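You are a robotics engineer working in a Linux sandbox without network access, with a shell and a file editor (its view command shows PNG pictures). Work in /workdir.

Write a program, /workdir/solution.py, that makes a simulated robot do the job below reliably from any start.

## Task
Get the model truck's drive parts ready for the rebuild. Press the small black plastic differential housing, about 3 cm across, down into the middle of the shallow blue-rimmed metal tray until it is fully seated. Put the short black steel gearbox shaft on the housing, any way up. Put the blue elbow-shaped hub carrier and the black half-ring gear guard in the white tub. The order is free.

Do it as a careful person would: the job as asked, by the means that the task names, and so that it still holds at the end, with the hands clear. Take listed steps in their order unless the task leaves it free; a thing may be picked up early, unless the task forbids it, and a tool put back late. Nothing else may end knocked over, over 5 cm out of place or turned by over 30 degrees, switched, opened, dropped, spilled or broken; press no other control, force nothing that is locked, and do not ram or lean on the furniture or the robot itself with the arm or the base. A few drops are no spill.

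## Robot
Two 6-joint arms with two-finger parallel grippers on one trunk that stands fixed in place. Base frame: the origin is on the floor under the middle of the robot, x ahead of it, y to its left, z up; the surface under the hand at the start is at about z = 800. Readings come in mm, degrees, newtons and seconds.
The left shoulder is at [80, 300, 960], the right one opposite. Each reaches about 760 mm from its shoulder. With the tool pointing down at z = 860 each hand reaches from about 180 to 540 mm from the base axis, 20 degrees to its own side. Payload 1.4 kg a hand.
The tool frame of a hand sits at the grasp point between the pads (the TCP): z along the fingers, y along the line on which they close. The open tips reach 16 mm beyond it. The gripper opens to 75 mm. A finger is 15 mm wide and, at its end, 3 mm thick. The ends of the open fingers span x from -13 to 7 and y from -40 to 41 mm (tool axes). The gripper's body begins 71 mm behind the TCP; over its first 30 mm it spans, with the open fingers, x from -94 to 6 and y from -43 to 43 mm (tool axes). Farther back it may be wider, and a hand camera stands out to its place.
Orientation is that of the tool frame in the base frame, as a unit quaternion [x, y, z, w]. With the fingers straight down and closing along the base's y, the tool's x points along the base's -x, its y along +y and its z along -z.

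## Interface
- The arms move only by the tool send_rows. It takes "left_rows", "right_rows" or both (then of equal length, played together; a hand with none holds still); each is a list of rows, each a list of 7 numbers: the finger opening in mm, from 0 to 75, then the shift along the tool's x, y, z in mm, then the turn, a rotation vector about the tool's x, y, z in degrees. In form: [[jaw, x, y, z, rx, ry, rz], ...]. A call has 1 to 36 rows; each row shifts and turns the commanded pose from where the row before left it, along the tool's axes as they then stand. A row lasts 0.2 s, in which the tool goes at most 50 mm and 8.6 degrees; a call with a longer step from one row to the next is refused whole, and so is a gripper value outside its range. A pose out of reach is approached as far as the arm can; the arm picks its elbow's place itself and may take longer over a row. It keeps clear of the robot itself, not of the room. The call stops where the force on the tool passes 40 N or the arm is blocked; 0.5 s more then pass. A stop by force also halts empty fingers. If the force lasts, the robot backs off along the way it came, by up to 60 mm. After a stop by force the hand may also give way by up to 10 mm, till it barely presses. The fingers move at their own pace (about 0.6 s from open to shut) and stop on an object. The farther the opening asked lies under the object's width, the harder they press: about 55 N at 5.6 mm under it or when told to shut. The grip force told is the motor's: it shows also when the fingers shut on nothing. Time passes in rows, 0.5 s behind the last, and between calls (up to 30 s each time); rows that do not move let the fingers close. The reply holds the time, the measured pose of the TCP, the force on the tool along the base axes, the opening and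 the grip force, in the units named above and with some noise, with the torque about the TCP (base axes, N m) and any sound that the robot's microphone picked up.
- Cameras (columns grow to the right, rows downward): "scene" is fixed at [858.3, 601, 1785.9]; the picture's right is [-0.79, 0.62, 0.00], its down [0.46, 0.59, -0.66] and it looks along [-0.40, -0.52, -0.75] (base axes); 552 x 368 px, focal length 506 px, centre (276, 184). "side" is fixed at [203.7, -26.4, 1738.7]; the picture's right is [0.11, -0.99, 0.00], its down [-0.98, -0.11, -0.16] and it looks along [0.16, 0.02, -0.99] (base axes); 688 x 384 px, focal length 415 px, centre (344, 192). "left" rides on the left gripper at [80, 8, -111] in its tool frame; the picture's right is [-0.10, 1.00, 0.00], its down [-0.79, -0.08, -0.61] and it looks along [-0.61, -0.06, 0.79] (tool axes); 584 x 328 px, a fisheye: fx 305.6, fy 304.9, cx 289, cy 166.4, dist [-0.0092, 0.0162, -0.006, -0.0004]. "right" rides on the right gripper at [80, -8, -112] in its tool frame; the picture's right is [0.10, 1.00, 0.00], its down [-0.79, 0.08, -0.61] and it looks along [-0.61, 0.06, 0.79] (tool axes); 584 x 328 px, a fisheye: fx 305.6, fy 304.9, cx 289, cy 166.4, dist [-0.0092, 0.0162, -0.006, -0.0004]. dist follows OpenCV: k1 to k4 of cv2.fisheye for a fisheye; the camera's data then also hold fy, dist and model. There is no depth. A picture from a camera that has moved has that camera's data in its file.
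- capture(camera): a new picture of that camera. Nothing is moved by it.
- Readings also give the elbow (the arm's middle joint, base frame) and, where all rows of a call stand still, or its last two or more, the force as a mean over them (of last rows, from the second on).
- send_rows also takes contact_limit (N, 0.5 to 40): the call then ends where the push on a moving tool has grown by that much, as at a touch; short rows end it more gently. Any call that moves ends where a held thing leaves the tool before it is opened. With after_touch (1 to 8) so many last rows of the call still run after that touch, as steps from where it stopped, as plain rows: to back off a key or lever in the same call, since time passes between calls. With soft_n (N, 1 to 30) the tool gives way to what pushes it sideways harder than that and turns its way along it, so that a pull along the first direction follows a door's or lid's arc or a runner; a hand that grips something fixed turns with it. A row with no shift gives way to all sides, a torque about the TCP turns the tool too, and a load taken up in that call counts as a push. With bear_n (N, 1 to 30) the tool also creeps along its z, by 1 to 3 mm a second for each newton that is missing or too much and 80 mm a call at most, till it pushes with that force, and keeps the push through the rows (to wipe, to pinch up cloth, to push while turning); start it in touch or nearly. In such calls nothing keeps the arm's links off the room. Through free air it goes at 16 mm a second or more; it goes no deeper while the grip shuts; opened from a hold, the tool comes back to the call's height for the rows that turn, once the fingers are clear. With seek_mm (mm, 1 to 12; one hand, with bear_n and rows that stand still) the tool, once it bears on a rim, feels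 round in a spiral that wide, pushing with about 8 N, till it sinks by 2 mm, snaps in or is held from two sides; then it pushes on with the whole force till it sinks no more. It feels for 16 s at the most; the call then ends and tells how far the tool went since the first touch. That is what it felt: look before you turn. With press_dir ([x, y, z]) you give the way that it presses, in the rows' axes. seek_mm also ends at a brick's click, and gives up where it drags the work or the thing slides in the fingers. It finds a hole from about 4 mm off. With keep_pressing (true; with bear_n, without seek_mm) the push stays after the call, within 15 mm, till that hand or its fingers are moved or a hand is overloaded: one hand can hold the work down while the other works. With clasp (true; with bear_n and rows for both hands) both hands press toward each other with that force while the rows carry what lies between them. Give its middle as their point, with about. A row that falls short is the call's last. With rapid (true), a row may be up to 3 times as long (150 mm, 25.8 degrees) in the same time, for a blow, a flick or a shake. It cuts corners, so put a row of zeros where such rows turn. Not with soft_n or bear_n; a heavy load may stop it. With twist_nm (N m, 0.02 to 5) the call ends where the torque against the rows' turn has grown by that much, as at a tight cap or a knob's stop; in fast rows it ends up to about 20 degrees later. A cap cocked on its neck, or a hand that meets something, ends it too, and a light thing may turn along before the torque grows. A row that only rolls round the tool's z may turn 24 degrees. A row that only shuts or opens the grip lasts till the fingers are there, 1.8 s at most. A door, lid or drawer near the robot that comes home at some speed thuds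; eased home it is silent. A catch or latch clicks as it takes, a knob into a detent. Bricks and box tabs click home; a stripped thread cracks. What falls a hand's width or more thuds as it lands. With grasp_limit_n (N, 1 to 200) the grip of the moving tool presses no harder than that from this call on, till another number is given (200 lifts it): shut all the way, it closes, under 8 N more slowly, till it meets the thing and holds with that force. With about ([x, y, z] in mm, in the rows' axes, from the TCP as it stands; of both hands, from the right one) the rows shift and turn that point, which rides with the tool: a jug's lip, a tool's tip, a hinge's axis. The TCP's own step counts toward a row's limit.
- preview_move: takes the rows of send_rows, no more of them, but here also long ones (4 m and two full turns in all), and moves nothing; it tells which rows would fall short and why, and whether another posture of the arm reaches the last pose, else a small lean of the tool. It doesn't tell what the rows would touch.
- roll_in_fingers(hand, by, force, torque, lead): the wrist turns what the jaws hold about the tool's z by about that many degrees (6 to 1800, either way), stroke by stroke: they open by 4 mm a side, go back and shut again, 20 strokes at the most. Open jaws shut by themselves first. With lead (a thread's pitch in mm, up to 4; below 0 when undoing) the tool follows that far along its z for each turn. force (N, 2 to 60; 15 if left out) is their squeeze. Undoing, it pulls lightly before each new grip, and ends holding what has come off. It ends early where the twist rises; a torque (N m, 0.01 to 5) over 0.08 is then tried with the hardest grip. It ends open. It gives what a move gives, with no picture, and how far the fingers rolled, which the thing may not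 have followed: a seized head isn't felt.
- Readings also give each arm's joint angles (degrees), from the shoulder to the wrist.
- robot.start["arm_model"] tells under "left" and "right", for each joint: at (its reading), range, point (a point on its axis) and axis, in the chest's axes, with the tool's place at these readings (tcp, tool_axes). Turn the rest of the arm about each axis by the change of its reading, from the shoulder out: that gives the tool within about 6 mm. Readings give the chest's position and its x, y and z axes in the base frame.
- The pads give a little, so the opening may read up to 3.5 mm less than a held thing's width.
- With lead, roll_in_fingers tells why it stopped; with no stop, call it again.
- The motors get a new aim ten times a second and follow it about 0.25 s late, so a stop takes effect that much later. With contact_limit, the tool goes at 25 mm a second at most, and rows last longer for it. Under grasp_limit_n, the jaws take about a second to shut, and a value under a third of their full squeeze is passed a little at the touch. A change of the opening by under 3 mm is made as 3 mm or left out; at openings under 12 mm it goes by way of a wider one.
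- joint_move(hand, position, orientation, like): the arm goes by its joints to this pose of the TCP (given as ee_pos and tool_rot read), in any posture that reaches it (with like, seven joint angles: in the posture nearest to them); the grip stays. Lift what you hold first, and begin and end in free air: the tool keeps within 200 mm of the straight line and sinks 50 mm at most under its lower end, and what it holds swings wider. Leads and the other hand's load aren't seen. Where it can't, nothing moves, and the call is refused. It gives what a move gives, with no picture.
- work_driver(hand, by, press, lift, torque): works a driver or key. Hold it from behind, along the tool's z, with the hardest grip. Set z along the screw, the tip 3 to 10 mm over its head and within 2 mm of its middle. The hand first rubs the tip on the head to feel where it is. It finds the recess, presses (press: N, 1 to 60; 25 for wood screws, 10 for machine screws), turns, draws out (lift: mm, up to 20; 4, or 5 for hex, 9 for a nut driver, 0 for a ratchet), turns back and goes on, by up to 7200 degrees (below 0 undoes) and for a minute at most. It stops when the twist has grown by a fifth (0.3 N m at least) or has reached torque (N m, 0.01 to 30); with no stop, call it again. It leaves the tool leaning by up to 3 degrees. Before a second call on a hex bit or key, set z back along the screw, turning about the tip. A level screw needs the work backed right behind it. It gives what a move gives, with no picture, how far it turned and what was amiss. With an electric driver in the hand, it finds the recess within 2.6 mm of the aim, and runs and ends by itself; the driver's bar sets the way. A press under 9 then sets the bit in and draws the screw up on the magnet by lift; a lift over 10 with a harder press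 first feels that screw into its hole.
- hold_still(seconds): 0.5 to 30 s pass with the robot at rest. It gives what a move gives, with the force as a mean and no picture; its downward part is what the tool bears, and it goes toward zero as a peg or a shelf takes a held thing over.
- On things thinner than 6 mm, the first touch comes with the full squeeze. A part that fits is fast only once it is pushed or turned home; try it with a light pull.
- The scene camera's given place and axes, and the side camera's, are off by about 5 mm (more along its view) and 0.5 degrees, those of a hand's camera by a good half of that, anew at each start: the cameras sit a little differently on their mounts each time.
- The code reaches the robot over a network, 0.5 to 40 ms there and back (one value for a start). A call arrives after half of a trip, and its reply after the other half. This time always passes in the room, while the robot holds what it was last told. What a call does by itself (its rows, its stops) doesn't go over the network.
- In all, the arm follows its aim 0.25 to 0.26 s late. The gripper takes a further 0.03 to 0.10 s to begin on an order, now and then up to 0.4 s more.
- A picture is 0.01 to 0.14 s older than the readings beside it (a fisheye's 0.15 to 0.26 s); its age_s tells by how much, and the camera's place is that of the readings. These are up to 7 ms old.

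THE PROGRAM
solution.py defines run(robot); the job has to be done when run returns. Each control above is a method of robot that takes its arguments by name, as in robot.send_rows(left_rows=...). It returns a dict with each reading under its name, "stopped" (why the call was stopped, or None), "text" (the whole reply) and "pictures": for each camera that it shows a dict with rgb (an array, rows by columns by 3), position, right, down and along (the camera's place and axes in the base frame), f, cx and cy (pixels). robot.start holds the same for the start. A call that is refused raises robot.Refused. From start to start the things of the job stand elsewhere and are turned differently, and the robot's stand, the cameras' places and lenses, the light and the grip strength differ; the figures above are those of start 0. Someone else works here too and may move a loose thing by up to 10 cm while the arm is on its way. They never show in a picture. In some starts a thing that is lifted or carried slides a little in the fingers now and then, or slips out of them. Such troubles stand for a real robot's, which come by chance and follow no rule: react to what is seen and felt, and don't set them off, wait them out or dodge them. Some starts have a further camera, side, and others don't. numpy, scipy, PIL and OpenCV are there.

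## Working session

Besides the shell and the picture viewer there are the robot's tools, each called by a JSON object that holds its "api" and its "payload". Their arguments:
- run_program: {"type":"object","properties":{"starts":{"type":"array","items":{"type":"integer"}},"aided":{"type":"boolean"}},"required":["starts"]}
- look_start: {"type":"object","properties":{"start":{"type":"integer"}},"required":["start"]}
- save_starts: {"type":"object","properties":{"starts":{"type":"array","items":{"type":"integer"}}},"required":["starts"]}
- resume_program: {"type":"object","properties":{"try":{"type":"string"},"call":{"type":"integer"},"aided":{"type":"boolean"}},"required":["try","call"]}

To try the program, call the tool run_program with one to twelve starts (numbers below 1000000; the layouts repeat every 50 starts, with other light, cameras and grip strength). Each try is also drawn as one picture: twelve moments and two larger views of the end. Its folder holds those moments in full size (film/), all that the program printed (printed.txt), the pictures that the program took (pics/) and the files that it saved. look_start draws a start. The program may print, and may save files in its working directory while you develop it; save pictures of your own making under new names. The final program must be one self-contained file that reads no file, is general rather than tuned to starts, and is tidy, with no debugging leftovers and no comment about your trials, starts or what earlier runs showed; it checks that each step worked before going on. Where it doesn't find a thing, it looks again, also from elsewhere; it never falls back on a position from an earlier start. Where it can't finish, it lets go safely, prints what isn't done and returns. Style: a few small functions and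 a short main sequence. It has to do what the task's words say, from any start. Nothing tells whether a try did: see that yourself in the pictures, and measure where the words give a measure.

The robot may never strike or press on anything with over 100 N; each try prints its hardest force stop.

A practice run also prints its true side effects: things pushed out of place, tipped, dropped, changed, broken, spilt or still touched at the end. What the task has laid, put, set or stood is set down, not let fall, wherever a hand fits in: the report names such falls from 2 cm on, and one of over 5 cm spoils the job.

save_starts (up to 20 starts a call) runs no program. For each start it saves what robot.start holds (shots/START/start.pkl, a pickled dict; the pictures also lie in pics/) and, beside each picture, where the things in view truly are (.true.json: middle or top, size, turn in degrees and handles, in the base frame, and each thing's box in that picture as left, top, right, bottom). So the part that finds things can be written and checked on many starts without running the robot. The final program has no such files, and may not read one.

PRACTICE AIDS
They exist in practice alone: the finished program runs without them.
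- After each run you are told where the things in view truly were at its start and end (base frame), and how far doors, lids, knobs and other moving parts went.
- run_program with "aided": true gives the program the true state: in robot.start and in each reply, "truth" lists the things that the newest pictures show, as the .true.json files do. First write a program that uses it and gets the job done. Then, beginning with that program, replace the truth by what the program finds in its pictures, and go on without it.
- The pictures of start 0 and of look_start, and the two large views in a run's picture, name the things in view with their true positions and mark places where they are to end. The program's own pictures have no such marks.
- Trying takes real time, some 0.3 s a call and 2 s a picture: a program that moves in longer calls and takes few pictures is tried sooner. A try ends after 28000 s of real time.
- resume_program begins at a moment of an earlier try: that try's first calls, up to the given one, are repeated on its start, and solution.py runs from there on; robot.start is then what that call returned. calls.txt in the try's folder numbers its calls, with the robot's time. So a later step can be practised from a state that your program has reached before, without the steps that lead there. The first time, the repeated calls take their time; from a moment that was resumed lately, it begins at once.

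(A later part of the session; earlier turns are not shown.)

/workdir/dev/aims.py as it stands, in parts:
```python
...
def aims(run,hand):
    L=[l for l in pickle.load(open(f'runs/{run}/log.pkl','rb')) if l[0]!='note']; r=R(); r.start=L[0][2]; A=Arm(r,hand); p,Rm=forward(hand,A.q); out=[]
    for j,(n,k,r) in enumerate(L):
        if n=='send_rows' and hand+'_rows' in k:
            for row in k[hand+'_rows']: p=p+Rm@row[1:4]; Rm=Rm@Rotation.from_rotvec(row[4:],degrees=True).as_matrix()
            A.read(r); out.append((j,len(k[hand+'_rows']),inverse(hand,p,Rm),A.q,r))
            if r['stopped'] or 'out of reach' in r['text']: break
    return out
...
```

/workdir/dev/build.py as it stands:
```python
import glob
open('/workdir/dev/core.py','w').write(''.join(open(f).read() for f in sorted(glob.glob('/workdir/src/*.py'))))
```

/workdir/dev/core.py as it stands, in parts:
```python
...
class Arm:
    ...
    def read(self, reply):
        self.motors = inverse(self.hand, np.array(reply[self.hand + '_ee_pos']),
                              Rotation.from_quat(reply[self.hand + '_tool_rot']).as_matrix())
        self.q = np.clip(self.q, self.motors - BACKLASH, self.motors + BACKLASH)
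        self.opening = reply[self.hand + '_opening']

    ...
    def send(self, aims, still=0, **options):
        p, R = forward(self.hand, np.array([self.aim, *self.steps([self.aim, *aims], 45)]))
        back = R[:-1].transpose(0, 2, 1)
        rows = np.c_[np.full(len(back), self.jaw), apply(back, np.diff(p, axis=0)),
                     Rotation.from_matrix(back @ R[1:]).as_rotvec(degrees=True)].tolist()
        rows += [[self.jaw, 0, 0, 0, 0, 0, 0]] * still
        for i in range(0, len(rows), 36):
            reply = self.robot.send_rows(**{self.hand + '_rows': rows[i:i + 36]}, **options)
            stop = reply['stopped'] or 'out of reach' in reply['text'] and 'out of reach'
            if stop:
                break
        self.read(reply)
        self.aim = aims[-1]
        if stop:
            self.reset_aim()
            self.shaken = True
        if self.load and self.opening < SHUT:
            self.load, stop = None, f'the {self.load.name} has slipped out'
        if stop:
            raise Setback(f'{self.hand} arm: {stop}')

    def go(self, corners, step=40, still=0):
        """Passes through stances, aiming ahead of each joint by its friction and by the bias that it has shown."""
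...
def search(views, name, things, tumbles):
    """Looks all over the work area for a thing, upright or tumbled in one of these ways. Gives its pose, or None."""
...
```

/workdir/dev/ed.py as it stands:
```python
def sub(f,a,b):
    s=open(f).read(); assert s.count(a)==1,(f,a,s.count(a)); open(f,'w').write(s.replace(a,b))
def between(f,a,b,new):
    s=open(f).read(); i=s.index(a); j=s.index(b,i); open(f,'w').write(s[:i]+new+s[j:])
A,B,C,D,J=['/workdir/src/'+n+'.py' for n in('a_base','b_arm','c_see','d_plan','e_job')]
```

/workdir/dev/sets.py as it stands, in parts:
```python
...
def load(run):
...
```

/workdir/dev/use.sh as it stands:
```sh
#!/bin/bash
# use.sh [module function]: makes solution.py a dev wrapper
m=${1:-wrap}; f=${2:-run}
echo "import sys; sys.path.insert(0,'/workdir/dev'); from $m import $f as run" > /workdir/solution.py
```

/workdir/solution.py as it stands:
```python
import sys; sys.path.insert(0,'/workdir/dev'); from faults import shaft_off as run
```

View /workdir/runs/045_start25/film.png

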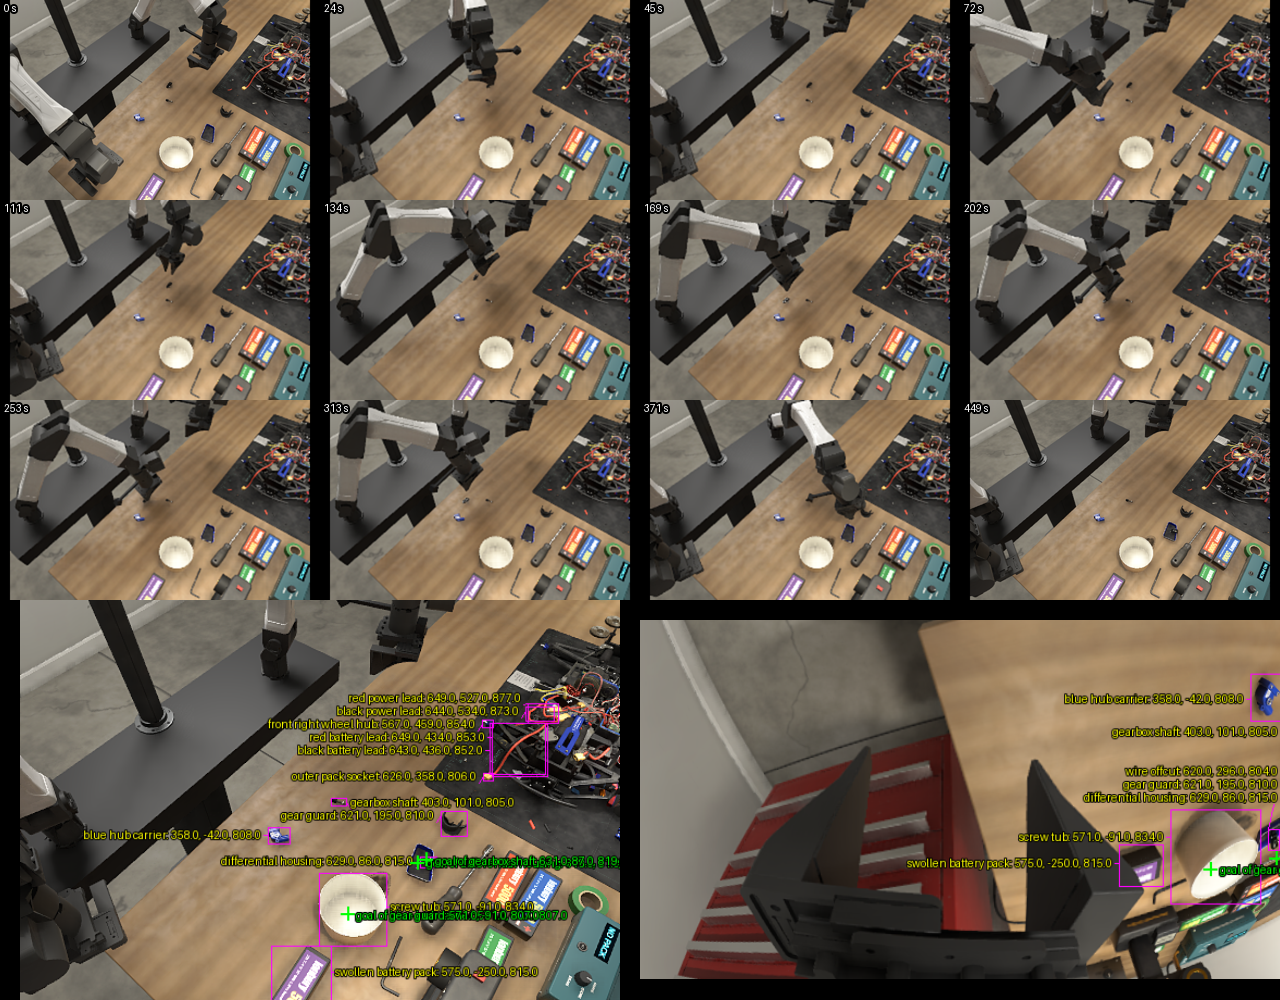

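```bash
cd /workdir; python - <<'E'
import glob,re,collections,numpy as np
D=collections.defaultdict(list)
for f in sorted(glob.glob('runs/0[34]*/trace.txt')):
    if f<'runs/035': continue
    name=None; g=None
    for l in open(f):
        m=re.search(r'PLAN (\w+) \S+ \w+ \[(.*?)\]',l)
        if m and g is None: name=m[1]; w=float(m[2].split()[-1])
        m=re.search(r'gripped b\d+ (\S+)',l)
        if m: g=float(m[1]); o=[]
        m=re.search(r'(?:lifted|placed b\d+) (\S+)',l)
        if m and g is not None: o.append(float(m[1]))
        if g is not None and ('released' in l or 'slipped' in l or 'missed' in l or 'FAULT dr' in l):
            if o: D[name,w].append((g,min(o),max(o),f[5:17]))
            g=None
for k,v in D.items():
    a=np.array([x[:3] for x in v]); print(k,len(v),'grip',a[:,0].min(),a[:,0].max(),'drop',np.sort(a[:,1]-a[:,0])[:4].round(1),'rise',np.sort(a[:,2]-a[:,0])[-2:].round(1))
E
```

```text
('guard', 4.0) 50 grip 2.7 11.1 drop [-2.9 -1.5 -0.7 -0.7] rise [0.3 0.6]
('carrier', 24.0) 16 grip 25.0 25.9 drop [-0.8 -0.6 -0.5 -0.5] rise [0.  0.2]
('housing', 14.3) 60 grip 12.2 15.2 drop [-5.9 -1.9 -1.8 -1.7] rise [0. 0.]
('shaft', 8.8) 60 grip 8.4 9.0 drop [-0.4 -0.4 -0.3 -0.3] rise [0.  0.5]
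('carrier', 31.0) 21 grip 25.9 31.0 drop [-0.8 -0.6 -0.4 -0.3] rise [0. 0.]
('housing', 30.8) 2 grip 26.2 30.2 drop [-0.8 -0.3] rise [0. 0.]
('carrier', 25.0) 1 grip 30.0 30.0 drop [0.] rise [0.]
('guard', 32.1) 1 grip 18.9 18.9 drop [0.] rise [0.]
('guard', 21.4) 1 grip 17.8 17.8 drop [0.] rise [0.]
('carrier', 32.2) 1 grip 16.6 16.6 drop [0.] rise [0.]
('carrier', 23.9) 1 grip 16.4 16.4 drop [0.] rise [0.]
('shaft', 0.0) 2 grip 9.0 9.5 drop [0. 0.] rise [0. 0.]
```

```bash
cd /workdir; python - <<'E'
import sys; sys.path.insert(0,'dev')
from ed import *
sub(B,"""        self.read(reply)
        self.aim = aims[-1]
""","""        self.aim, opening = aims[-1], self.opening
        self.read(reply)
""")
sub(B,"""has slipped out'
""","""has slipped out'
        elif self.load and self.opening < opening - 3.5:
            self.load = self.load._replace(pose=np.r_[self.load.pose, 0, 0][:6])
            stop = f'the {self.load.name} has shifted in the fingers'
""")
E
python dev/build.py; dev/use.sh; nproc
```

```text
2
```

{"api": "run_program", "payload": {"starts": [25,26,29,32,34,36,38,39,85,78,52,59], "aided": true}}

```text
start 25: the program ran to its end; ended at 429 s after 215 calls; force stops 0; side effects: none; picture: runs/046_start25/film.png
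truly, at the start (base frame, mm): differential housing middle [352.0, 171.0, 806.0], turned 137.0 degrees; blue parts tray top [615.0, 69.0, 802.0], turned 102.0 degrees; gearbox shaft middle [403.0, 101.0, 805.0], turned 76.0 degrees; blue hub carrier middle [358.0, -42.0, 808.0], turned 56.0 degrees; screw tub middle [571.0, -91.0, 834.0], turned -109.0 degrees; gear guard middle [621.0, 195.0, 810.0], turned 175.0 degrees; swollen battery pack middle [575.0, -250.0, 815.0], turned -85.0 degrees; wire offcut middle [580.0, 315.0, 804.0], turned -90.0 degrees; front right wheel hub middle [567.0, 459.0, 854.0], turned to 0.0 degrees (shut 0.0, open 360.0); outer pack socket middle [626.0, 358.0, 806.0], turned -16.0 degrees; black battery lead middle [643.0, 436.0, 852.0]; red battery lead middle [649.0, 434.0, 853.0]; slanted shim middle [675.0, 410.0, 804.0], turned -108.0 degrees; wide wedge shim middle [681.0, 393.0, 804.0], turned -90.0 degrees; open tin of tip tinner middle [695.0, -265.0, 805.0], turned -90.0 degrees; wire offcut middle [562.0, 561.0, 804.0], turned -90.0 degrees
truly, at the end (base frame, mm): differential housing middle [620.0, 69.0, 808.0], turned -130.0 degrees; blue parts tray top [619.0, 70.0, 802.0], turned 102.0 degrees; gearbox shaft middle [615.0, 68.0, 819.0], turned 68.0 degrees; blue hub carrier middle [600.0, -91.0, 816.0], turned -10.0 degrees; screw tub middle [571.0, -91.0, 834.0], turned -109.0 degrees; gear guard middle [563.0, -77.0, 813.0], turned 97.0 degrees; front right wheel hub middle [567.0, 459.0, 854.0], turned to 0.0 degrees (shut 0.0, open 360.0); wire offcut middle [580.0, 315.0, 804.0], turned -90.0 degrees; swollen battery pack middle [575.0, -250.0, 815.0], turned -85.0 degrees; outer pack socket middle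 [626.0, 358.0, 806.0], turned -16.0 degrees; black battery lead middle [643.0, 436.0, 852.0]; red battery lead middle [649.0, 434.0, 853.0]; wire offcut middle [620.0, 296.0, 804.0], turned -90.0 degrees; black power lead middle [644.0, 534.0, 873.0]; red power lead middle [649.0, 527.0, 877.0]; red power lead middle [657.0, 556.0, 884.0]
truly, parts that move: front right wheel hub turns from 0 (shut) to 360 (open) degrees: 0 at the start, 0 to 0 on the way, 0 at the end; steering wheel turns from -35 (shut) to 35 (open) degrees: -0 at the start, -0 to -0 on the way, -0 at the end; transmitter power switch slides from 0 (shut) to 8 (open) mm: 0 at the start, 0 to 0 on the way, 0 at the end; throttle trigger slides from 0 (shut) to 12 (open) mm: -0 at the start, -0 to -0 on the way, -0 at the end; outer battery door turns from 0 (shut) to 90 (open) degrees: 90 at the start, 90 to 90 on the way, 90 at the end

start 26: the program ran to its end; ended at 346 s after 171 calls; force stops 0; side effects: none; picture: runs/046_start26/film.png
truly, at the start (base frame, mm): differential housing middle [398.0, -20.0, 806.0], turned 21.0 degrees; blue parts tray top [625.0, 109.0, 802.0], turned 61.0 degrees; gearbox shaft middle [348.0, 35.0, 805.0], turned 126.0 degrees; blue hub carrier middle [459.0, -5.0, 808.0], turned 97.0 degrees; screw tub middle [532.0, -121.0, 834.0], turned 90.0 degrees; gear guard middle [533.0, 74.0, 810.0], turned 54.0 degrees; 8 mm socket screw middle [565.0, 324.0, 804.0], turned -90.0 degrees; swollen battery pack middle [575.0, -300.0, 815.0], turned -85.0 degrees; front right wheel hub middle [567.0, 409.0, 854.0], turned to 0.0 degrees (shut 0.0, open 360.0); wire offcut middle [580.0, 265.0, 804.0], turned -90.0 degrees; outer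 pack socket middle [626.0, 308.0, 806.0], turned -16.0 degrees; wire offcut middle [620.0, 246.0, 804.0], turned -90.0 degrees; black battery lead middle [643.0, 386.0, 852.0]; red battery lead middle [649.0, 384.0, 853.0]; wire offcut middle [562.0, 511.0, 804.0], turned -90.0 degrees; slanted shim middle [675.0, 360.0, 804.0], turned -108.0 degrees
truly, at the end (base frame, mm): differential housing middle [623.0, 109.0, 808.0], turned 29.0 degrees; blue parts tray top [625.0, 109.0, 802.0], turned 61.0 degrees; gearbox shaft middle [627.0, 109.0, 819.0], turned -129.0 degrees; blue hub carrier middle [524.0, -112.0, 820.0], turned 31.0 degrees; screw tub middle [532.0, -121.0, 834.0], turned 90.0 degrees; gear guard middle [550.0, -130.0, 813.0], turned 22.0 degrees; front right wheel hub middle [567.0, 409.0, 854.0], turned to 0.0 degrees (shut 0.0, open 360.0); 8 mm socket screw middle [565.0, 324.0, 804.0], turned -90.0 degrees; swollen battery pack middle [575.0, -300.0, 815.0], turned -85.0 degrees; wire offcut middle [580.0, 265.0, 804.0], turned -90.0 degrees; black battery lead middle [643.0, 386.0, 852.0]; red battery lead middle [649.0, 384.0, 853.0]; black power lead middle [644.0, 484.0, 873.0]; outer pack socket middle [626.0, 308.0, 806.0], turned -16.0 degrees; red power lead middle [649.0, 477.0, 877.0]; front outer door latch middle [642.0, 497.0, 869.0], turned to 0.0 degrees (shut 0.0, open 90.0)
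truly, parts that move: front right wheel hub turns from 0 (shut) to 360 (open) degrees: 0 at the start, 0 to 0 on the way, 0 at the end; steering wheel turns from -35 (shut) to 35 (open) degrees: -0 at the start, -0 to -0 on the way, -0 at the end; front outer door latch turns from 0 (shut) to 90 (open) degrees: 0 at the start, 0 to 0 on the way, 0 at the end; outer battery door turns from 0 (shut) to 90 (open) degrees: 90 at the start, 90 to 90 on the way, 90 at the end; throttle trigger slides from 0 (shut) to 12 (open) mm: -0 at the start, -0 to -0 on the way, -0 at the end; transmitter power switch slides from 0 (shut) to 8 (open) mm: 0 at the start, 0 to 0 on the way, 0 at the end

start 29: the program ran to its end; ended at 405 s after 199 calls; force stops 0; side effects: none; picture: runs/046_start29/film.png
truly, at the start (base frame, mm): differential housing middle [346.0, 71.0, 806.0], turned 176.0 degrees; blue parts tray top [542.0, 35.0, 802.0], turned 75.0 degrees; gearbox shaft middle [363.0, -56.0, 805.0], turned -135.0 degrees; blue hub carrier middle [233.0, 35.0, 808.0], turned -23.0 degrees; screw tub middle [483.0, -122.0, 834.0], turned -104.0 degrees; gear guard middle [546.0, 127.0, 810.0], turned 41.0 degrees; swollen battery pack middle [525.0, -300.0, 815.0], turned -85.0 degrees; 8 mm socket screw middle [515.0, 324.0, 804.0], turned -90.0 degrees; wire offcut middle [530.0, 265.0, 804.0], turned -90.0 degrees; outer pack socket middle [576.0, 308.0, 806.0], turned -16.0 degrees; wire offcut middle [570.0, 246.0, 804.0], turned -90.0 degrees; black battery lead middle [593.0, 386.0, 852.0]; red battery lead middle [599.0, 384.0, 853.0]; slanted shim middle [625.0, 360.0, 804.0], turned -108.0 degrees; wire offcut middle [512.0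, 511.0, 804.0], turned -90.0 degrees; wide wedge shim middle [631.0, 343.0, 804.0], turned -90.0 degrees
truly, at the end (base frame, mm): differential housing middle [543.0, 36.0, 808.0], turned -148.0 degrees; blue parts tray top [543.0, 35.0, 802.0], turned 75.0 degrees; gearbox shaft middle [538.0, 37.0, 819.0], turned 48.0 degrees; blue hub carrier middle [471.0, -140.0, 812.0], turned 44.0 degrees; screw tub middle [483.0, -122.0, 834.0], turned -104.0 degrees; gear guard middle [490.0, -103.0, 813.0], turned 30.0 degrees; swollen battery pack middle [525.0, -300.0, 815.0], turned -85.0 degrees; wire offcut middle [530.0, 265.0, 804.0], turned -90.0 degrees; black battery lead middle [593.0, 386.0, 852.0]; red battery lead middle [599.0, 384.0, 853.0]; red power lead middle [599.0, 477.0, 877.0]; outer pack socket middle [576.0, 308.0, 806.0], turned -16.0 degrees; red power lead middle [607.0, 506.0, 884.0]; wire offcut middle [570.0, 246.0, 804.0], turned -90.0 degrees; outer battery door middle [566.0, 557.0, 818.0], turned to 90.0 degrees (shut 0.0, open 90.0); yellow motor lead middle [602.0, 547.0, 883.0]
truly, parts that move: front right wheel hub turns from 0 (shut) to 360 (open) degrees: 0 at the start, 0 to 0 on the way, 0 at the end; steering wheel turns from -35 (shut) to 35 (open) degrees: -0 at the start, -0 to -0 on the way, -0 at the end; transmitter power switch slides from 0 (shut) to 8 (open) mm: 0 at the start, 0 to 0 on the way, 0 at the end; outer battery door turns from 0 (shut) to 90 (open) degrees: 90 at the start, 90 to 90 on the way, 90 at the end; throttle trigger slides from 0 (shut) to 12 (open) mm: -0 at the start, -0 to -0 on the way, -0 at the end; front outer door latch turns from 0 (shut) to 90 (open) degrees: 0 at the start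, 0 to 0 on the way, 0 at the end

start 32: the program ran to its end; ended at 352 s after 171 calls; force stops 0; side effects: none; picture: runs/046_start32/film.png
truly, at the start (base frame, mm): differential housing middle [468.0, 200.0, 806.0], turned -179.0 degrees; blue parts tray top [526.0, 90.0, 802.0], turned -32.0 degrees; gearbox shaft middle [356.0, -88.0, 805.0], turned -6.0 degrees; blue hub carrier middle [378.0, 81.0, 808.0], turned 65.0 degrees; screw tub middle [520.0, -41.0, 834.0], turned -2.0 degrees; gear guard middle [621.0, 138.0, 810.0], turned -9.0 degrees; swollen battery pack middle [575.0, -250.0, 815.0], turned -85.0 degrees; wire offcut middle [580.0, 315.0, 804.0], turned -90.0 degrees; front right wheel hub middle [567.0, 459.0, 854.0], turned to 0.0 degrees (shut 0.0, open 360.0); wire offcut middle [620.0, 296.0, 804.0], turned -90.0 degrees; outer pack socket middle [626.0, 358.0, 806.0], turned -16.0 degrees; blue parts tray middle [526.0, 94.0, 806.0], turned -12.0 degrees; black battery lead middle [643.0, 436.0, 852.0]; red battery lead middle [649.0, 434.0, 853.0]; slanted shim middle [675.0, 410.0, 804.0], turned -108.0 degrees; open tin of tip tinner middle [695.0, -265.0, 805.0], turned -90.0 degrees
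truly, at the end (base frame, mm): differential housing middle [527.0, 90.0, 808.0], turned 146.0 degrees; blue parts tray top [526.0, 90.0, 802.0], turned -32.0 degrees; gearbox shaft middle [523.0, 93.0, 820.0], turned -13.0 degrees; blue hub carrier middle [533.0, -23.0, 813.0], turned 59.0 degrees; screw tub middle [520.0, -41.0, 834.0], turned -2.0 degrees; gear guard middle [530.0, -58.0, 813.0], turned -49.0 degrees; 8 mm socket screw middle [565.0, 374.0, 804.0], turned -90.0 degrees; wire offcut middle [580.0, 315.0, 804.0], turned -90.0 degrees; swollen battery pack middle [575.0, -250.0, 815.0], turned -85.0 degrees; outer pack socket middle [626.0, 358.0, 806.0], turned -16.0 degrees; black battery lead middle [643.0, 436.0, 852.0]; wire offcut middle [620.0, 296.0, 804.0], turned -90.0 degrees; red battery lead middle [649.0, 434.0, 853.0]; black power lead middle [644.0, 534.0, 873.0]; red power lead middle [649.0, 527.0, 877.0]; front outer door latch middle [642.0, 547.0, 869.0], turned to 0.0 degrees (shut 0.0, open 90.0)
truly, parts that move: front right wheel hub turns from 0 (shut) to 360 (open) degrees: 0 at the start, 0 to 0 on the way, 0 at the end; steering wheel turns from -35 (shut) to 35 (open) degrees: -0 at the start, -0 to -0 on the way, -0 at the end; transmitter power switch slides from 0 (shut) to 8 (open) mm: 0 at the start, 0 to 0 on the way, 0 at the end; throttle trigger slides from 0 (shut) to 12 (open) mm: -0 at the start, -0 to -0 on the way, -0 at the end; front outer door latch turns from 0 (shut) to 90 (open) degrees: 0 at the start, 0 to 0 on the way, 0 at the end

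start 34: the program ran to its end; ended at 444 s after 205 calls; force stops 0; side effects: none; picture: runs/046_start34/film.png
truly, at the start (base frame, mm): differential housing middle [481.0, 165.0, 806.0], turned 93.0 degrees; blue parts tray top [521.0, -2.0, 802.0], turned 112.0 degrees; gearbox shaft middle [425.0, -178.0, 805.0], turned -139.0 degrees; blue hub carrier middle [318.0, -124.0, 808.0], turned 164.0 degrees; screw tub middle [534.0, -141.0, 834.0], turned -67.0 degrees; gear guard middle [585.0, 110.0, 810.0], turned -36.0 degrees; 8 mm socket screw middle [565.0, 324.0, 804.0], turned -90.0 degrees; swollen battery pack middle [575.0, -300.0, 815.0], turned -85.0 degrees; wire offcut middle [580.0, 265.0, 804.0], turned -90.0 degrees; wire offcut middle [620.0, 246.0, 804.0], turned -90.0 degrees; outer pack socket middle [626.0, 308.0, 806.0], turned -16.0 degrees; black battery lead middle [643.0, 386.0, 852.0]; red battery lead middle [649.0, 384.0, 853.0]; wire offcut middle [562.0, 511.0, 804.0], turned -90.0 degrees; slanted shim middle [675.0, 360.0, 804.0], turned -108.0 degrees; wide wedge shim middle [681.0, 343.0, 804.0], turned -90.0 degrees
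truly, at the end (base frame, mm): differential housing middle [522.0, -5.0, 808.0], turned 79.0 degrees; blue parts tray top [521.0, -2.0, 802.0], turned 112.0 degrees; gearbox shaft middle [528.0, 0.0, 819.0], turned -81.0 degrees; blue hub carrier middle [550.0, -118.0, 812.0], turned 154.0 degrees; screw tub middle [535.0, -141.0, 834.0], turned -67.0 degrees; gear guard middle [516.0, -132.0, 813.0], turned 103.0 degrees; swollen battery pack middle [575.0, -300.0, 815.0], turned -85.0 degrees; wire offcut middle [580.0, 265.0, 804.0], turned -90.0 degrees; black battery lead middle [643.0, 386.0, 852.0]; red battery lead middle [649.0, 384.0, 853.0]; black power lead middle [644.0, 484.0, 873.0]; outer pack socket middle [626.0, 308.0, 806.0], turned -16.0 degrees; red power lead middle [649.0, 477.0, 877.0]; wire offcut middle [620.0, 246.0, 804.0], turned -90.0 degrees; outer battery door middle [616.0, 557.0, 818.0], turned to 90.0 degrees (shut 0.0, open 90.0); red power lead middle [657.0, 506.0, 884.0]
truly, parts that move: front right wheel hub turns from 0 (shut) to 360 (open) degrees: 0 at the start, 0 to 0 on the way, 0 at the end; steering wheel turns from -35 (shut) to 35 (open) degrees: -0 at the start, -0 to -0 on the way, -0 at the end; transmitter power switch slides from 0 (shut) to 8 (open) mm: 0 at the start, 0 to 0 on the way, 0 at the end; throttle trigger slides from 0 (shut) to 12 (open) mm: -0 at the start, -0 to -0 on the way, -0 at the end; outer battery door turns from 0 (shut) to 90 (open) degrees: 90 at the start, 90 to 90 on the way, 90 at the end; front outer door latch turns from 0 (shut) to 90 (open) degrees: 0 at the start, 0 to 0 on the way, 0 at the end

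start 36: the program ran to its end; ended at 379 s after 180 calls; force stops 0; side effects: none; picture: runs/046_start36/film.png
truly, at the start (base frame, mm): differential housing middle [314.0, 72.0, 806.0], turned 145.0 degrees; blue parts tray top [534.0, 55.0, 802.0], turned 116.0 degrees; gearbox shaft middle [298.0, -39.0, 805.0], turned -10.0 degrees; blue hub carrier middle [417.0, 26.0, 808.0], turned -29.0 degrees; screw tub middle [493.0, -81.0, 834.0], turned -106.0 degrees; gear guard middle [461.0, 162.0, 810.0], turned -28.0 degrees; 8 mm socket screw middle [515.0, 324.0, 804.0], turned -90.0 degrees; swollen battery pack middle [525.0, -300.0, 815.0], turned -85.0 degrees; wire offcut middle [530.0, 265.0, 804.0], turned -90.0 degrees; front right wheel hub middle [517.0, 409.0, 854.0], turned to 0.0 degrees (shut 0.0, open 360.0); outer pack socket middle [576.0, 308.0, 806.0], turned -16.0 degrees; wire offcut middle [570.0, 246.0, 804.0], turned -90.0 degrees; black battery lead middle [593.0, 386.0, 852.0]; red battery lead middle [599.0, 384.0, 853.0]; slanted shim middle [625.0, 360.0, 804.0], turned -108.0 degrees; wire offcut middle [512.0, 511.0, 804.0], turned -90.0 degrees
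truly, at the end (base frame, mm): differential housing middle [534.0, 57.0, 808.0], turned -107.0 degrees; blue parts tray top [534.0, 57.0, 802.0], turned 115.0 degrees; gearbox shaft middle [532.0, 54.0, 819.0], turned 101.0 degrees; blue hub carrier middle [470.0, -76.0, 812.0], turned -92.0 degrees; screw tub middle [493.0, -81.0, 834.0], turned -106.0 degrees; gear guard middle [514.0, -96.0, 813.0], turned -88.0 degrees; front right wheel hub middle [517.0, 409.0, 854.0], turned to 0.0 degrees (shut 0.0, open 360.0); 8 mm socket screw middle [515.0, 324.0, 804.0], turned -90.0 degrees; swollen battery pack middle [525.0, -300.0, 815.0], turned -85.0 degrees; wire offcut middle [530.0, 265.0, 804.0], turned -90.0 degrees; black battery lead middle [593.0, 386.0, 852.0]; red battery lead middle [599.0, 384.0, 853.0]; black power lead middle [594.0, 484.0, 873.0]; red power lead middle [599.0, 477.0, 877.0]; front outer door latch middle [592.0, 497.0, 869.0], turned to 0.0 degrees (shut 0.0, open 90.0); outer pack socket middle [576.0, 308.0, 806.0], turned -16.0 degrees
truly, parts that move: front right wheel hub turns from 0 (shut) to 360 (open) degrees: 0 at the start, 0 to 0 on the way, 0 at the end; steering wheel turns from -35 (shut) to 35 (open) degrees: -0 at the start, -0 to -0 on the way, -0 at the end; transmitter power switch slides from 0 (shut) to 8 (open) mm: 0 at the start, 0 to 0 on the way, 0 at the end; front outer door latch turns from 0 (shut) to 90 (open) degrees: 0 at the start, 0 to 0 on the way, 0 at the end; outer battery door turns from 0 (shut) to 90 (open) degrees: 90 at the start, 90 to 90 on the way, 90 at the end; throttle trigger slides from 0 (shut) to 12 (open) mm: -0 at the start, -0 to -0 on the way, -0 at the end

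start 38: the program ran to its end; ended at 406 s after 195 calls; force stops 0; side effects: none; picture: runs/046_start38/film.png
truly, at the start (base frame, mm): differential housing middle [402.0, 193.0, 806.0], turned 22.0 degrees; blue parts tray top [556.0, 4.0, 802.0], turned -71.0 degrees; gearbox shaft middle [336.0, -75.0, 805.0], turned 166.0 degrees; blue hub carrier middle [342.0, 133.0, 808.0], turned -120.0 degrees; screw tub middle [480.0, -150.0, 834.0], turned -90.0 degrees; gear guard middle [464.0, 111.0, 810.0], turned 107.0 degrees; swollen battery pack middle [525.0, -300.0, 815.0], turned -85.0 degrees; 8 mm socket screw middle [515.0, 324.0, 804.0], turned -90.0 degrees; wire offcut middle [530.0, 265.0, 804.0], turned -90.0 degrees; front right wheel hub middle [517.0, 409.0, 854.0], turned to 0.0 degrees (shut 0.0, open 360.0); outer pack socket middle [576.0, 308.0, 806.0], turned -16.0 degrees; wire offcut middle [570.0, 246.0, 804.0], turned -90.0 degrees; balance plug middle [558.0, 438.0, 847.0], turned -90.0 degrees; black battery lead middle [593.0, 386.0, 852.0]; red battery lead middle [599.0, 384.0, 853.0]; slanted shim middle [625.0, 360.0, 804.0], turned -108.0 degrees
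truly, at the end (base frame, mm): differential housing middle [559.0, 3.0, 808.0], turned 59.0 degrees; blue parts tray top [556.0, 4.0, 802.0], turned -71.0 degrees; gearbox shaft middle [559.0, 3.0, 820.0], turned -101.0 degrees; blue hub carrier middle [501.0, -159.0, 819.0], turned 111.0 degrees; screw tub middle [480.0, -150.0, 834.0], turned -90.0 degrees; gear guard middle [479.0, -131.0, 813.0], turned 121.0 degrees; front right wheel hub middle [517.0, 409.0, 854.0], turned to 0.0 degrees (shut 0.0, open 360.0); swollen battery pack middle [525.0, -300.0, 815.0], turned -85.0 degrees; balance plug middle [558.0, 438.0, 847.0], turned -90.0 degrees; wire offcut middle [530.0, 265.0, 804.0], turned -90.0 degrees; black battery lead middle [593.0, 386.0, 852.0]; red battery lead middle [599.0, 384.0, 853.0]; black power lead middle [594.0, 484.0, 873.0]; outer pack socket middle [576.0, 308.0, 806.0], turned -16.0 degrees; red power lead middle [599.0, 477.0, 877.0]; red power lead middle [607.0, 506.0, 884.0]
truly, parts that move: front right wheel hub turns from 0 (shut) to 360 (open) degrees: 0 at the start, 0 to 0 on the way, 0 at the end; steering wheel turns from -35 (shut) to 35 (open) degrees: -0 at the start, -0 to -0 on the way, -0 at the end; outer battery door turns from 0 (shut) to 90 (open) degrees: 90 at the start, 90 to 90 on the way, 90 at the end; transmitter power switch slides from 0 (shut) to 8 (open) mm: 0 at the start, 0 to 0 on the way, 0 at the end; throttle trigger slides from 0 (shut) to 12 (open) mm: -0 at the start, -0 to -0 on the way, -0 at the end; front outer door latch turns from 0 (shut) to 90 (open) degrees: 0 at the start, 0 to 0 on the way, 0 at the end

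start 39: the program ran to its end; ended at 444 s after 224 calls; force stops 0; side effects: none; picture: runs/046_start39/film.png
truly, at the start (base frame, mm): differential housing middle [368.0, 133.0, 806.0], turned -35.0 degrees; blue parts tray top [547.0, 25.0, 802.0], turned -1.0 degrees; gearbox shaft middle [410.0, 42.0, 805.0], turned -21.0 degrees; blue hub carrier middle [327.0, -111.0, 808.0], turned -128.0 degrees; screw tub middle [541.0, -125.0, 834.0], turned -118.0 degrees; gear guard middle [540.0, 171.0, 810.0], turned 161.0 degrees; swollen battery pack middle [575.0, -300.0, 815.0], turned -85.0 degrees; front right wheel hub middle [567.0, 409.0, 854.0], turned to 0.0 degrees (shut 0.0, open 360.0); wire offcut middle [580.0, 265.0, 804.0], turned -90.0 degrees; outer pack socket middle [626.0, 308.0, 806.0], turned -16.0 degrees; wire offcut middle [620.0, 246.0, 804.0], turned -90.0 degrees; balance plug middle [608.0, 438.0, 847.0], turned -90.0 degrees; black battery lead middle [643.0, 386.0, 852.0]; red battery lead middle [649.0, 384.0, 853.0]; wire offcut middle [562.0, 511.0, 804.0], turned -90.0 degrees; slanted shim middle [675.0, 360.0, 804.0], turned -108.0 degrees
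truly, at the end (base frame, mm): differential housing middle [547.0, 24.0, 808.0], turned -22.0 degrees; blue parts tray top [547.0, 25.0, 802.0], turned -1.0 degrees; gearbox shaft middle [548.0, 20.0, 819.0], turned 175.0 degrees; blue hub carrier middle [559.0, -116.0, 812.0], turned -150.0 degrees; screw tub middle [541.0, -125.0, 834.0], turned -118.0 degrees; gear guard middle [523.0, -116.0, 813.0], turned 97.0 degrees; 8 mm socket screw middle [565.0, 324.0, 804.0], turned -90.0 degrees; swollen battery pack middle [575.0, -300.0, 815.0], turned -85.0 degrees; balance plug middle [608.0, 438.0, 847.0], turned -90.0 degrees; wire offcut middle [580.0, 265.0, 804.0], turned -90.0 degrees; black battery lead middle [643.0, 386.0, 852.0]; red battery lead middle [649.0, 384.0, 853.0]; black power lead middle [644.0, 484.0, 873.0]; outer pack socket middle [626.0, 308.0, 806.0], turned -16.0 degrees; red power lead middle [649.0, 477.0, 877.0]; front outer door latch middle [642.0, 497.0, 869.0], turned to 0.0 degrees (shut 0.0, open 90.0)
truly, parts that move: front right wheel hub turns from 0 (shut) to 360 (open) degrees: 0 at the start, 0 to 0 on the way, 0 at the end; steering wheel turns from -35 (shut) to 35 (open) degrees: -0 at the start, -0 to -0 on the way, -0 at the end; transmitter power switch slides from 0 (shut) to 8 (open) mm: 0 at the start, 0 to 0 on the way, 0 at the end; front outer door latch turns from 0 (shut) to 90 (open) degrees: 0 at the start, 0 to 0 on the way, 0 at the end; outer battery door turns from 0 (shut) to 90 (open) degrees: 90 at the start, 90 to 90 on the way, 90 at the end; throttle trigger slides from 0 (shut) to 12 (open) mm: -0 at the start, -0 to -0 on the way, -0 at the end

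start 85: the program ran to its end; ended at 475 s after 227 calls; force stops 0; side effects: none; picture: runs/046_start85/film.png
truly, at the start (base frame, mm): differential housing middle [390.0, 109.0, 806.0], turned 103.0 degrees; blue parts tray top [622.0, -1.0, 802.0], turned -171.0 degrees; gearbox shaft middle [365.0, -66.0, 805.0], turned -50.0 degrees; blue hub carrier middle [390.0, 27.0, 808.0], turned 69.0 degrees; screw tub middle [618.0, -188.0, 834.0], turned 62.0 degrees; gear guard middle [653.0, 108.0, 810.0], turned -104.0 degrees; front right wheel hub middle [617.0, 359.0, 854.0], turned to 0.0 degrees (shut 0.0, open 360.0); swollen battery pack middle [625.0, -350.0, 815.0], turned -85.0 degrees; wire offcut middle [630.0, 215.0, 804.0], turned -90.0 degrees; outer pack socket middle [676.0, 258.0, 806.0], turned -16.0 degrees; black battery lead middle [693.0, 336.0, 852.0]; wire offcut middle [670.0, 196.0, 804.0], turned -90.0 degrees; red battery lead middle [699.0, 334.0, 853.0]; 12 mm socket screw middle [612.0, 517.0, 804.0], turned -90.0 degrees; black power lead middle [694.0, 434.0, 873.0]; red power lead middle [699.0, 427.0, 877.0]
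truly, at the end (base frame, mm): differential housing middle [625.0, -3.0, 808.0], turned 178.0 degrees; blue parts tray top [623.0, -2.0, 802.0], turned -170.0 degrees; gearbox shaft middle [621.0, -1.0, 819.0], turned 21.0 degrees; blue hub carrier middle [630.0, -208.0, 816.0], turned -45.0 degrees; screw tub middle [618.0, -188.0, 834.0], turned 62.0 degrees; gear guard middle [638.0, -181.0, 813.0], turned -22.0 degrees; front right wheel hub middle [617.0, 359.0, 854.0], turned to 0.0 degrees (shut 0.0, open 360.0); swollen battery pack middle [625.0, -350.0, 815.0], turned -85.0 degrees; 8 mm socket screw middle [615.0, 274.0, 804.0], turned -90.0 degrees; black power lead middle [694.0, 434.0, 873.0]; wire offcut middle [630.0, 215.0, 804.0], turned -90.0 degrees; outer battery door middle [666.0, 507.0, 818.0], turned to 90.0 degrees (shut 0.0, open 90.0); red power lead middle [699.0, 427.0, 877.0]; parts list middle [609.0, 620.0, 803.0], its own corners [[577.0, 651.0, 802.0], [574.0, 593.0, 802.0], [641.0, 589.0, 802.0], [644.0, 647.0, 802.0]], 100% lying open; black battery lead middle [693.0, 336.0, 852.0]; red battery lead middle [699.0, 334.0, 853.0]
truly, parts that move: front right wheel hub turns from 0 (shut) to 360 (open) degrees: 0 at the start, 0 to 0 on the way, 0 at the end; front outer door latch turns from 0 (shut) to 90 (open) degrees: 0 at the start, 0 to 0 on the way, 0 at the end; steering wheel turns from -35 (shut) to 35 (open) degrees: -0 at the start, -0 to -0 on the way, -0 at the end; outer battery door turns from 0 (shut) to 90 (open) degrees: 90 at the start, 90 to 90 on the way, 90 at the end; transmitter power switch slides from 0 (shut) to 8 (open) mm: 0 at the start, 0 to 0 on the way, 0 at the end; throttle trigger slides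 from 0 (shut) to 12 (open) mm: -0 at the start, -0 to -0 on the way, -0 at the end

start 78: the program ran to its end; ended at 440 s after 211 calls; force stops 0; side effects: none; picture: runs/046_start78/film.png
truly, at the start (base frame, mm): differential housing middle [424.0, 107.0, 806.0], turned 17.0 degrees; blue parts tray top [568.0, 12.0, 802.0], turned 117.0 degrees; gearbox shaft middle [372.0, -133.0, 805.0], turned 47.0 degrees; blue hub carrier middle [452.0, -68.0, 808.0], turned -15.0 degrees; screw tub middle [596.0, -184.0, 834.0], turned 111.0 degrees; gear guard middle [670.0, 33.0, 810.0], turned -45.0 degrees; front right wheel hub middle [617.0, 359.0, 854.0], turned to 0.0 degrees (shut 0.0, open 360.0); 8 mm socket screw middle [615.0, 274.0, 804.0], turned -90.0 degrees; swollen battery pack middle [625.0, -350.0, 815.0], turned -85.0 degrees; wire offcut middle [630.0, 215.0, 804.0], turned -90.0 degrees; outer pack socket middle [676.0, 258.0, 806.0], turned -16.0 degrees; black battery lead middle [693.0, 336.0, 852.0]; red battery lead middle [699.0, 334.0, 853.0]; black power lead middle [694.0, 434.0, 873.0]; red power lead middle [699.0, 427.0, 877.0]; slanted shim middle [725.0, 310.0, 804.0], turned -108.0 degrees
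truly, at the end (base frame, mm): differential housing middle [573.0, 11.0, 808.0], turned 66.0 degrees; blue parts tray top [569.0, 14.0, 802.0], turned 118.0 degrees; gearbox shaft middle [576.0, 13.0, 819.0], turned -92.0 degrees; blue hub carrier middle [607.0, -166.0, 813.0], turned -8.0 degrees; screw tub middle [596.0, -184.0, 834.0], turned 111.0 degrees; gear guard middle [610.0, -200.0, 813.0], turned -69.0 degrees; front right wheel hub middle [617.0, 359.0, 854.0], turned to 0.0 degrees (shut 0.0, open 360.0); swollen battery pack middle [625.0, -350.0, 815.0], turned -85.0 degrees; 8 mm socket screw middle [615.0, 274.0, 804.0], turned -90.0 degrees; wire offcut middle [630.0, 215.0, 804.0], turned -90.0 degrees; black battery lead middle [693.0, 336.0, 852.0]; red battery lead middle [699.0, 334.0, 853.0]; outer pack socket middle [676.0, 258.0, 806.0], turned -16.0 degrees; wire offcut middle [670.0, 196.0, 804.0], turned -90.0 degrees
truly, parts that move: front right wheel hub turns from 0 (shut) to 360 (open) degrees: 0 at the start, 0 to 0 on the way, 0 at the end; steering wheel turns from -35 (shut) to 35 (open) degrees: -0 at the start, -0 to -0 on the way, -0 at the end; outer battery door turns from 0 (shut) to 90 (open) degrees: 90 at the start, 90 to 90 on the way, 90 at the end; front outer door latch turns from 0 (shut) to 90 (open) degrees: 0 at the start, 0 to 0 on the way, 0 at the end; transmitter power switch slides from 0 (shut) to 8 (open) mm: 0 at the start, 0 to 0 on the way, 0 at the end; throttle trigger slides from 0 (shut) to 12 (open) mm: -0 at the start, -0 to -0 on the way, -0 at the end

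start 52: the program ran to its end; ended at 383 s after 181 calls; force stops 0; side effects: none; picture: runs/046_start52/film.png
truly, at the start (base frame, mm): differential housing middle [356.0, 207.0, 806.0], turned 151.0 degrees; blue parts tray top [489.0, 49.0, 802.0], turned 144.0 degrees; gearbox shaft middle [249.0, -86.0, 805.0], turned 48.0 degrees; blue hub carrier middle [219.0, 28.0, 808.0], turned 137.0 degrees; screw tub middle [492.0, -93.0, 834.0], turned 52.0 degrees; gear guard middle [567.0, 177.0, 810.0], turned 97.0 degrees; 8 mm socket screw middle [515.0, 324.0, 804.0], turned -90.0 degrees; swollen battery pack middle [525.0, -300.0, 815.0], turned -85.0 degrees; wire offcut middle [530.0, 265.0, 804.0], turned -90.0 degrees; front right wheel hub middle [517.0, 409.0, 854.0], turned to 0.0 degrees (shut 0.0, open 360.0); outer pack socket middle [576.0, 308.0, 806.0], turned -16.0 degrees; wire offcut middle [570.0, 246.0, 804.0], turned -90.0 degrees; black battery lead middle [593.0, 386.0, 852.0]; red battery lead middle [599.0, 384.0, 853.0]; slanted shim middle [625.0, 360.0, 804.0], turned -108.0 degrees; wire offcut middle [512.0, 511.0, 804.0], turned -90.0 degrees
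truly, at the end (base frame, mm): differential housing middle [492.0, 51.0, 808.0], turned 96.0 degrees; blue parts tray top [489.0, 49.0, 802.0], turned 144.0 degrees; gearbox shaft middle [491.0, 58.0, 820.0], turned -62.0 degrees; blue hub carrier middle [476.0, -81.0, 812.0], turned 137.0 degrees; screw tub middle [492.0, -93.0, 834.0], turned 52.0 degrees; gear guard middle [512.0, -96.0, 813.0], turned 39.0 degrees; front right wheel hub middle [517.0, 409.0, 854.0], turned to 0.0 degrees (shut 0.0, open 360.0); 8 mm socket screw middle [515.0, 324.0, 804.0], turned -90.0 degrees; swollen battery pack middle [525.0, -300.0, 815.0], turned -85.0 degrees; wire offcut middle [530.0, 265.0, 804.0], turned -90.0 degrees; black battery lead middle [593.0, 386.0, 852.0]; red battery lead middle [599.0, 384.0, 853.0]; black power lead middle [594.0, 484.0, 873.0]; red power lead middle [599.0, 477.0, 877.0]; front outer door latch middle [592.0, 497.0, 869.0], turned to 0.0 degrees (shut 0.0, open 90.0); outer pack socket middle [576.0, 308.0, 806.0], turned -16.0 degrees
truly, parts that move: front right wheel hub turns from 0 (shut) to 360 (open) degrees: 0 at the start, 0 to 0 on the way, 0 at the end; steering wheel turns from -35 (shut) to 35 (open) degrees: -0 at the start, -0 to -0 on the way, -0 at the end; transmitter power switch slides from 0 (shut) to 8 (open) mm: 0 at the start, 0 to 0 on the way, 0 at the end; front outer door latch turns from 0 (shut) to 90 (open) degrees: 0 at the start, 0 to 0 on the way, 0 at the end; throttle trigger slides from 0 (shut) to 12 (open) mm: -0 at the start, -0 to -0 on the way, -0 at the end

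start 59: the program ran to its end; ended at 394 s after 197 calls; force stops 0; side effects: none; picture: runs/046_start59/film.png
truly, at the start (base frame, mm): differential housing middle [409.0, 58.0, 806.0], turned 49.0 degrees; blue parts tray top [624.0, 33.0, 802.0], turned 58.0 degrees; gearbox shaft middle [421.0, -85.0, 805.0], turned -177.0 degrees; blue hub carrier middle [286.0, -82.0, 808.0], turned -21.0 degrees; screw tub middle [521.0, -105.0, 834.0], turned -91.0 degrees; gear guard middle [517.0, 50.0, 810.0], turned -84.0 degrees; 8 mm socket screw middle [565.0, 324.0, 804.0], turned -90.0 degrees; swollen battery pack middle [575.0, -300.0, 815.0], turned -85.0 degrees; wire offcut middle [580.0, 265.0, 804.0], turned -90.0 degrees; outer pack socket middle [626.0, 308.0, 806.0], turned -16.0 degrees; wire offcut middle [620.0, 246.0, 804.0], turned -90.0 degrees; black battery lead middle [643.0, 386.0, 852.0]; red battery lead middle [649.0, 384.0, 853.0]; slanted shim middle [675.0, 360.0, 804.0], turned -108.0 degrees; wide wedge shim middle [681.0, 343.0, 804.0], turned -90.0 degrees; black power lead middle [644.0, 484.0, 873.0]
truly, at the end (base frame, mm): differential housing middle [625.0, 31.0, 808.0], turned 25.0 degrees; blue parts tray top [625.0, 35.0, 802.0], turned 58.0 degrees; gearbox shaft middle [629.0, 31.0, 819.0], turned -134.0 degrees; blue hub carrier middle [504.0, -111.0, 812.0], turned -158.0 degrees; screw tub middle [522.0, -104.0, 834.0], turned -91.0 degrees; gear guard middle [536.0, -86.0, 813.0], turned -83.0 degrees; swollen battery pack middle [575.0, -300.0, 815.0], turned -85.0 degrees; wire offcut middle [580.0, 265.0, 804.0], turned -90.0 degrees; black battery lead middle [643.0, 386.0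, 852.0]; red battery lead middle [649.0, 384.0, 853.0]; outer pack socket middle [626.0, 308.0, 806.0], turned -16.0 degrees; wire offcut middle [620.0, 246.0, 804.0], turned -90.0 degrees; red power lead middle [657.0, 506.0, 884.0]; outer battery door middle [616.0, 557.0, 818.0], turned to 90.0 degrees (shut 0.0, open 90.0); yellow motor lead middle [652.0, 547.0, 883.0]; yellow motor lead middle [645.0, 562.0, 886.0]
truly, parts that move: front right wheel hub turns from 0 (shut) to 360 (open) degrees: 0 at the start, 0 to 0 on the way, 0 at the end; steering wheel turns from -35 (shut) to 35 (open) degrees: -0 at the start, -0 to -0 on the way, -0 at the end; transmitter power switch slides from 0 (shut) to 8 (open) mm: 0 at the start, 0 to 0 on the way, 0 at the end; outer battery door turns from 0 (shut) to 90 (open) degrees: 90 at the start, 90 to 90 on the way, 90 at the end; throttle trigger slides from 0 (shut) to 12 (open) mm: -0 at the start, -0 to -0 on the way, -0 at the end
```

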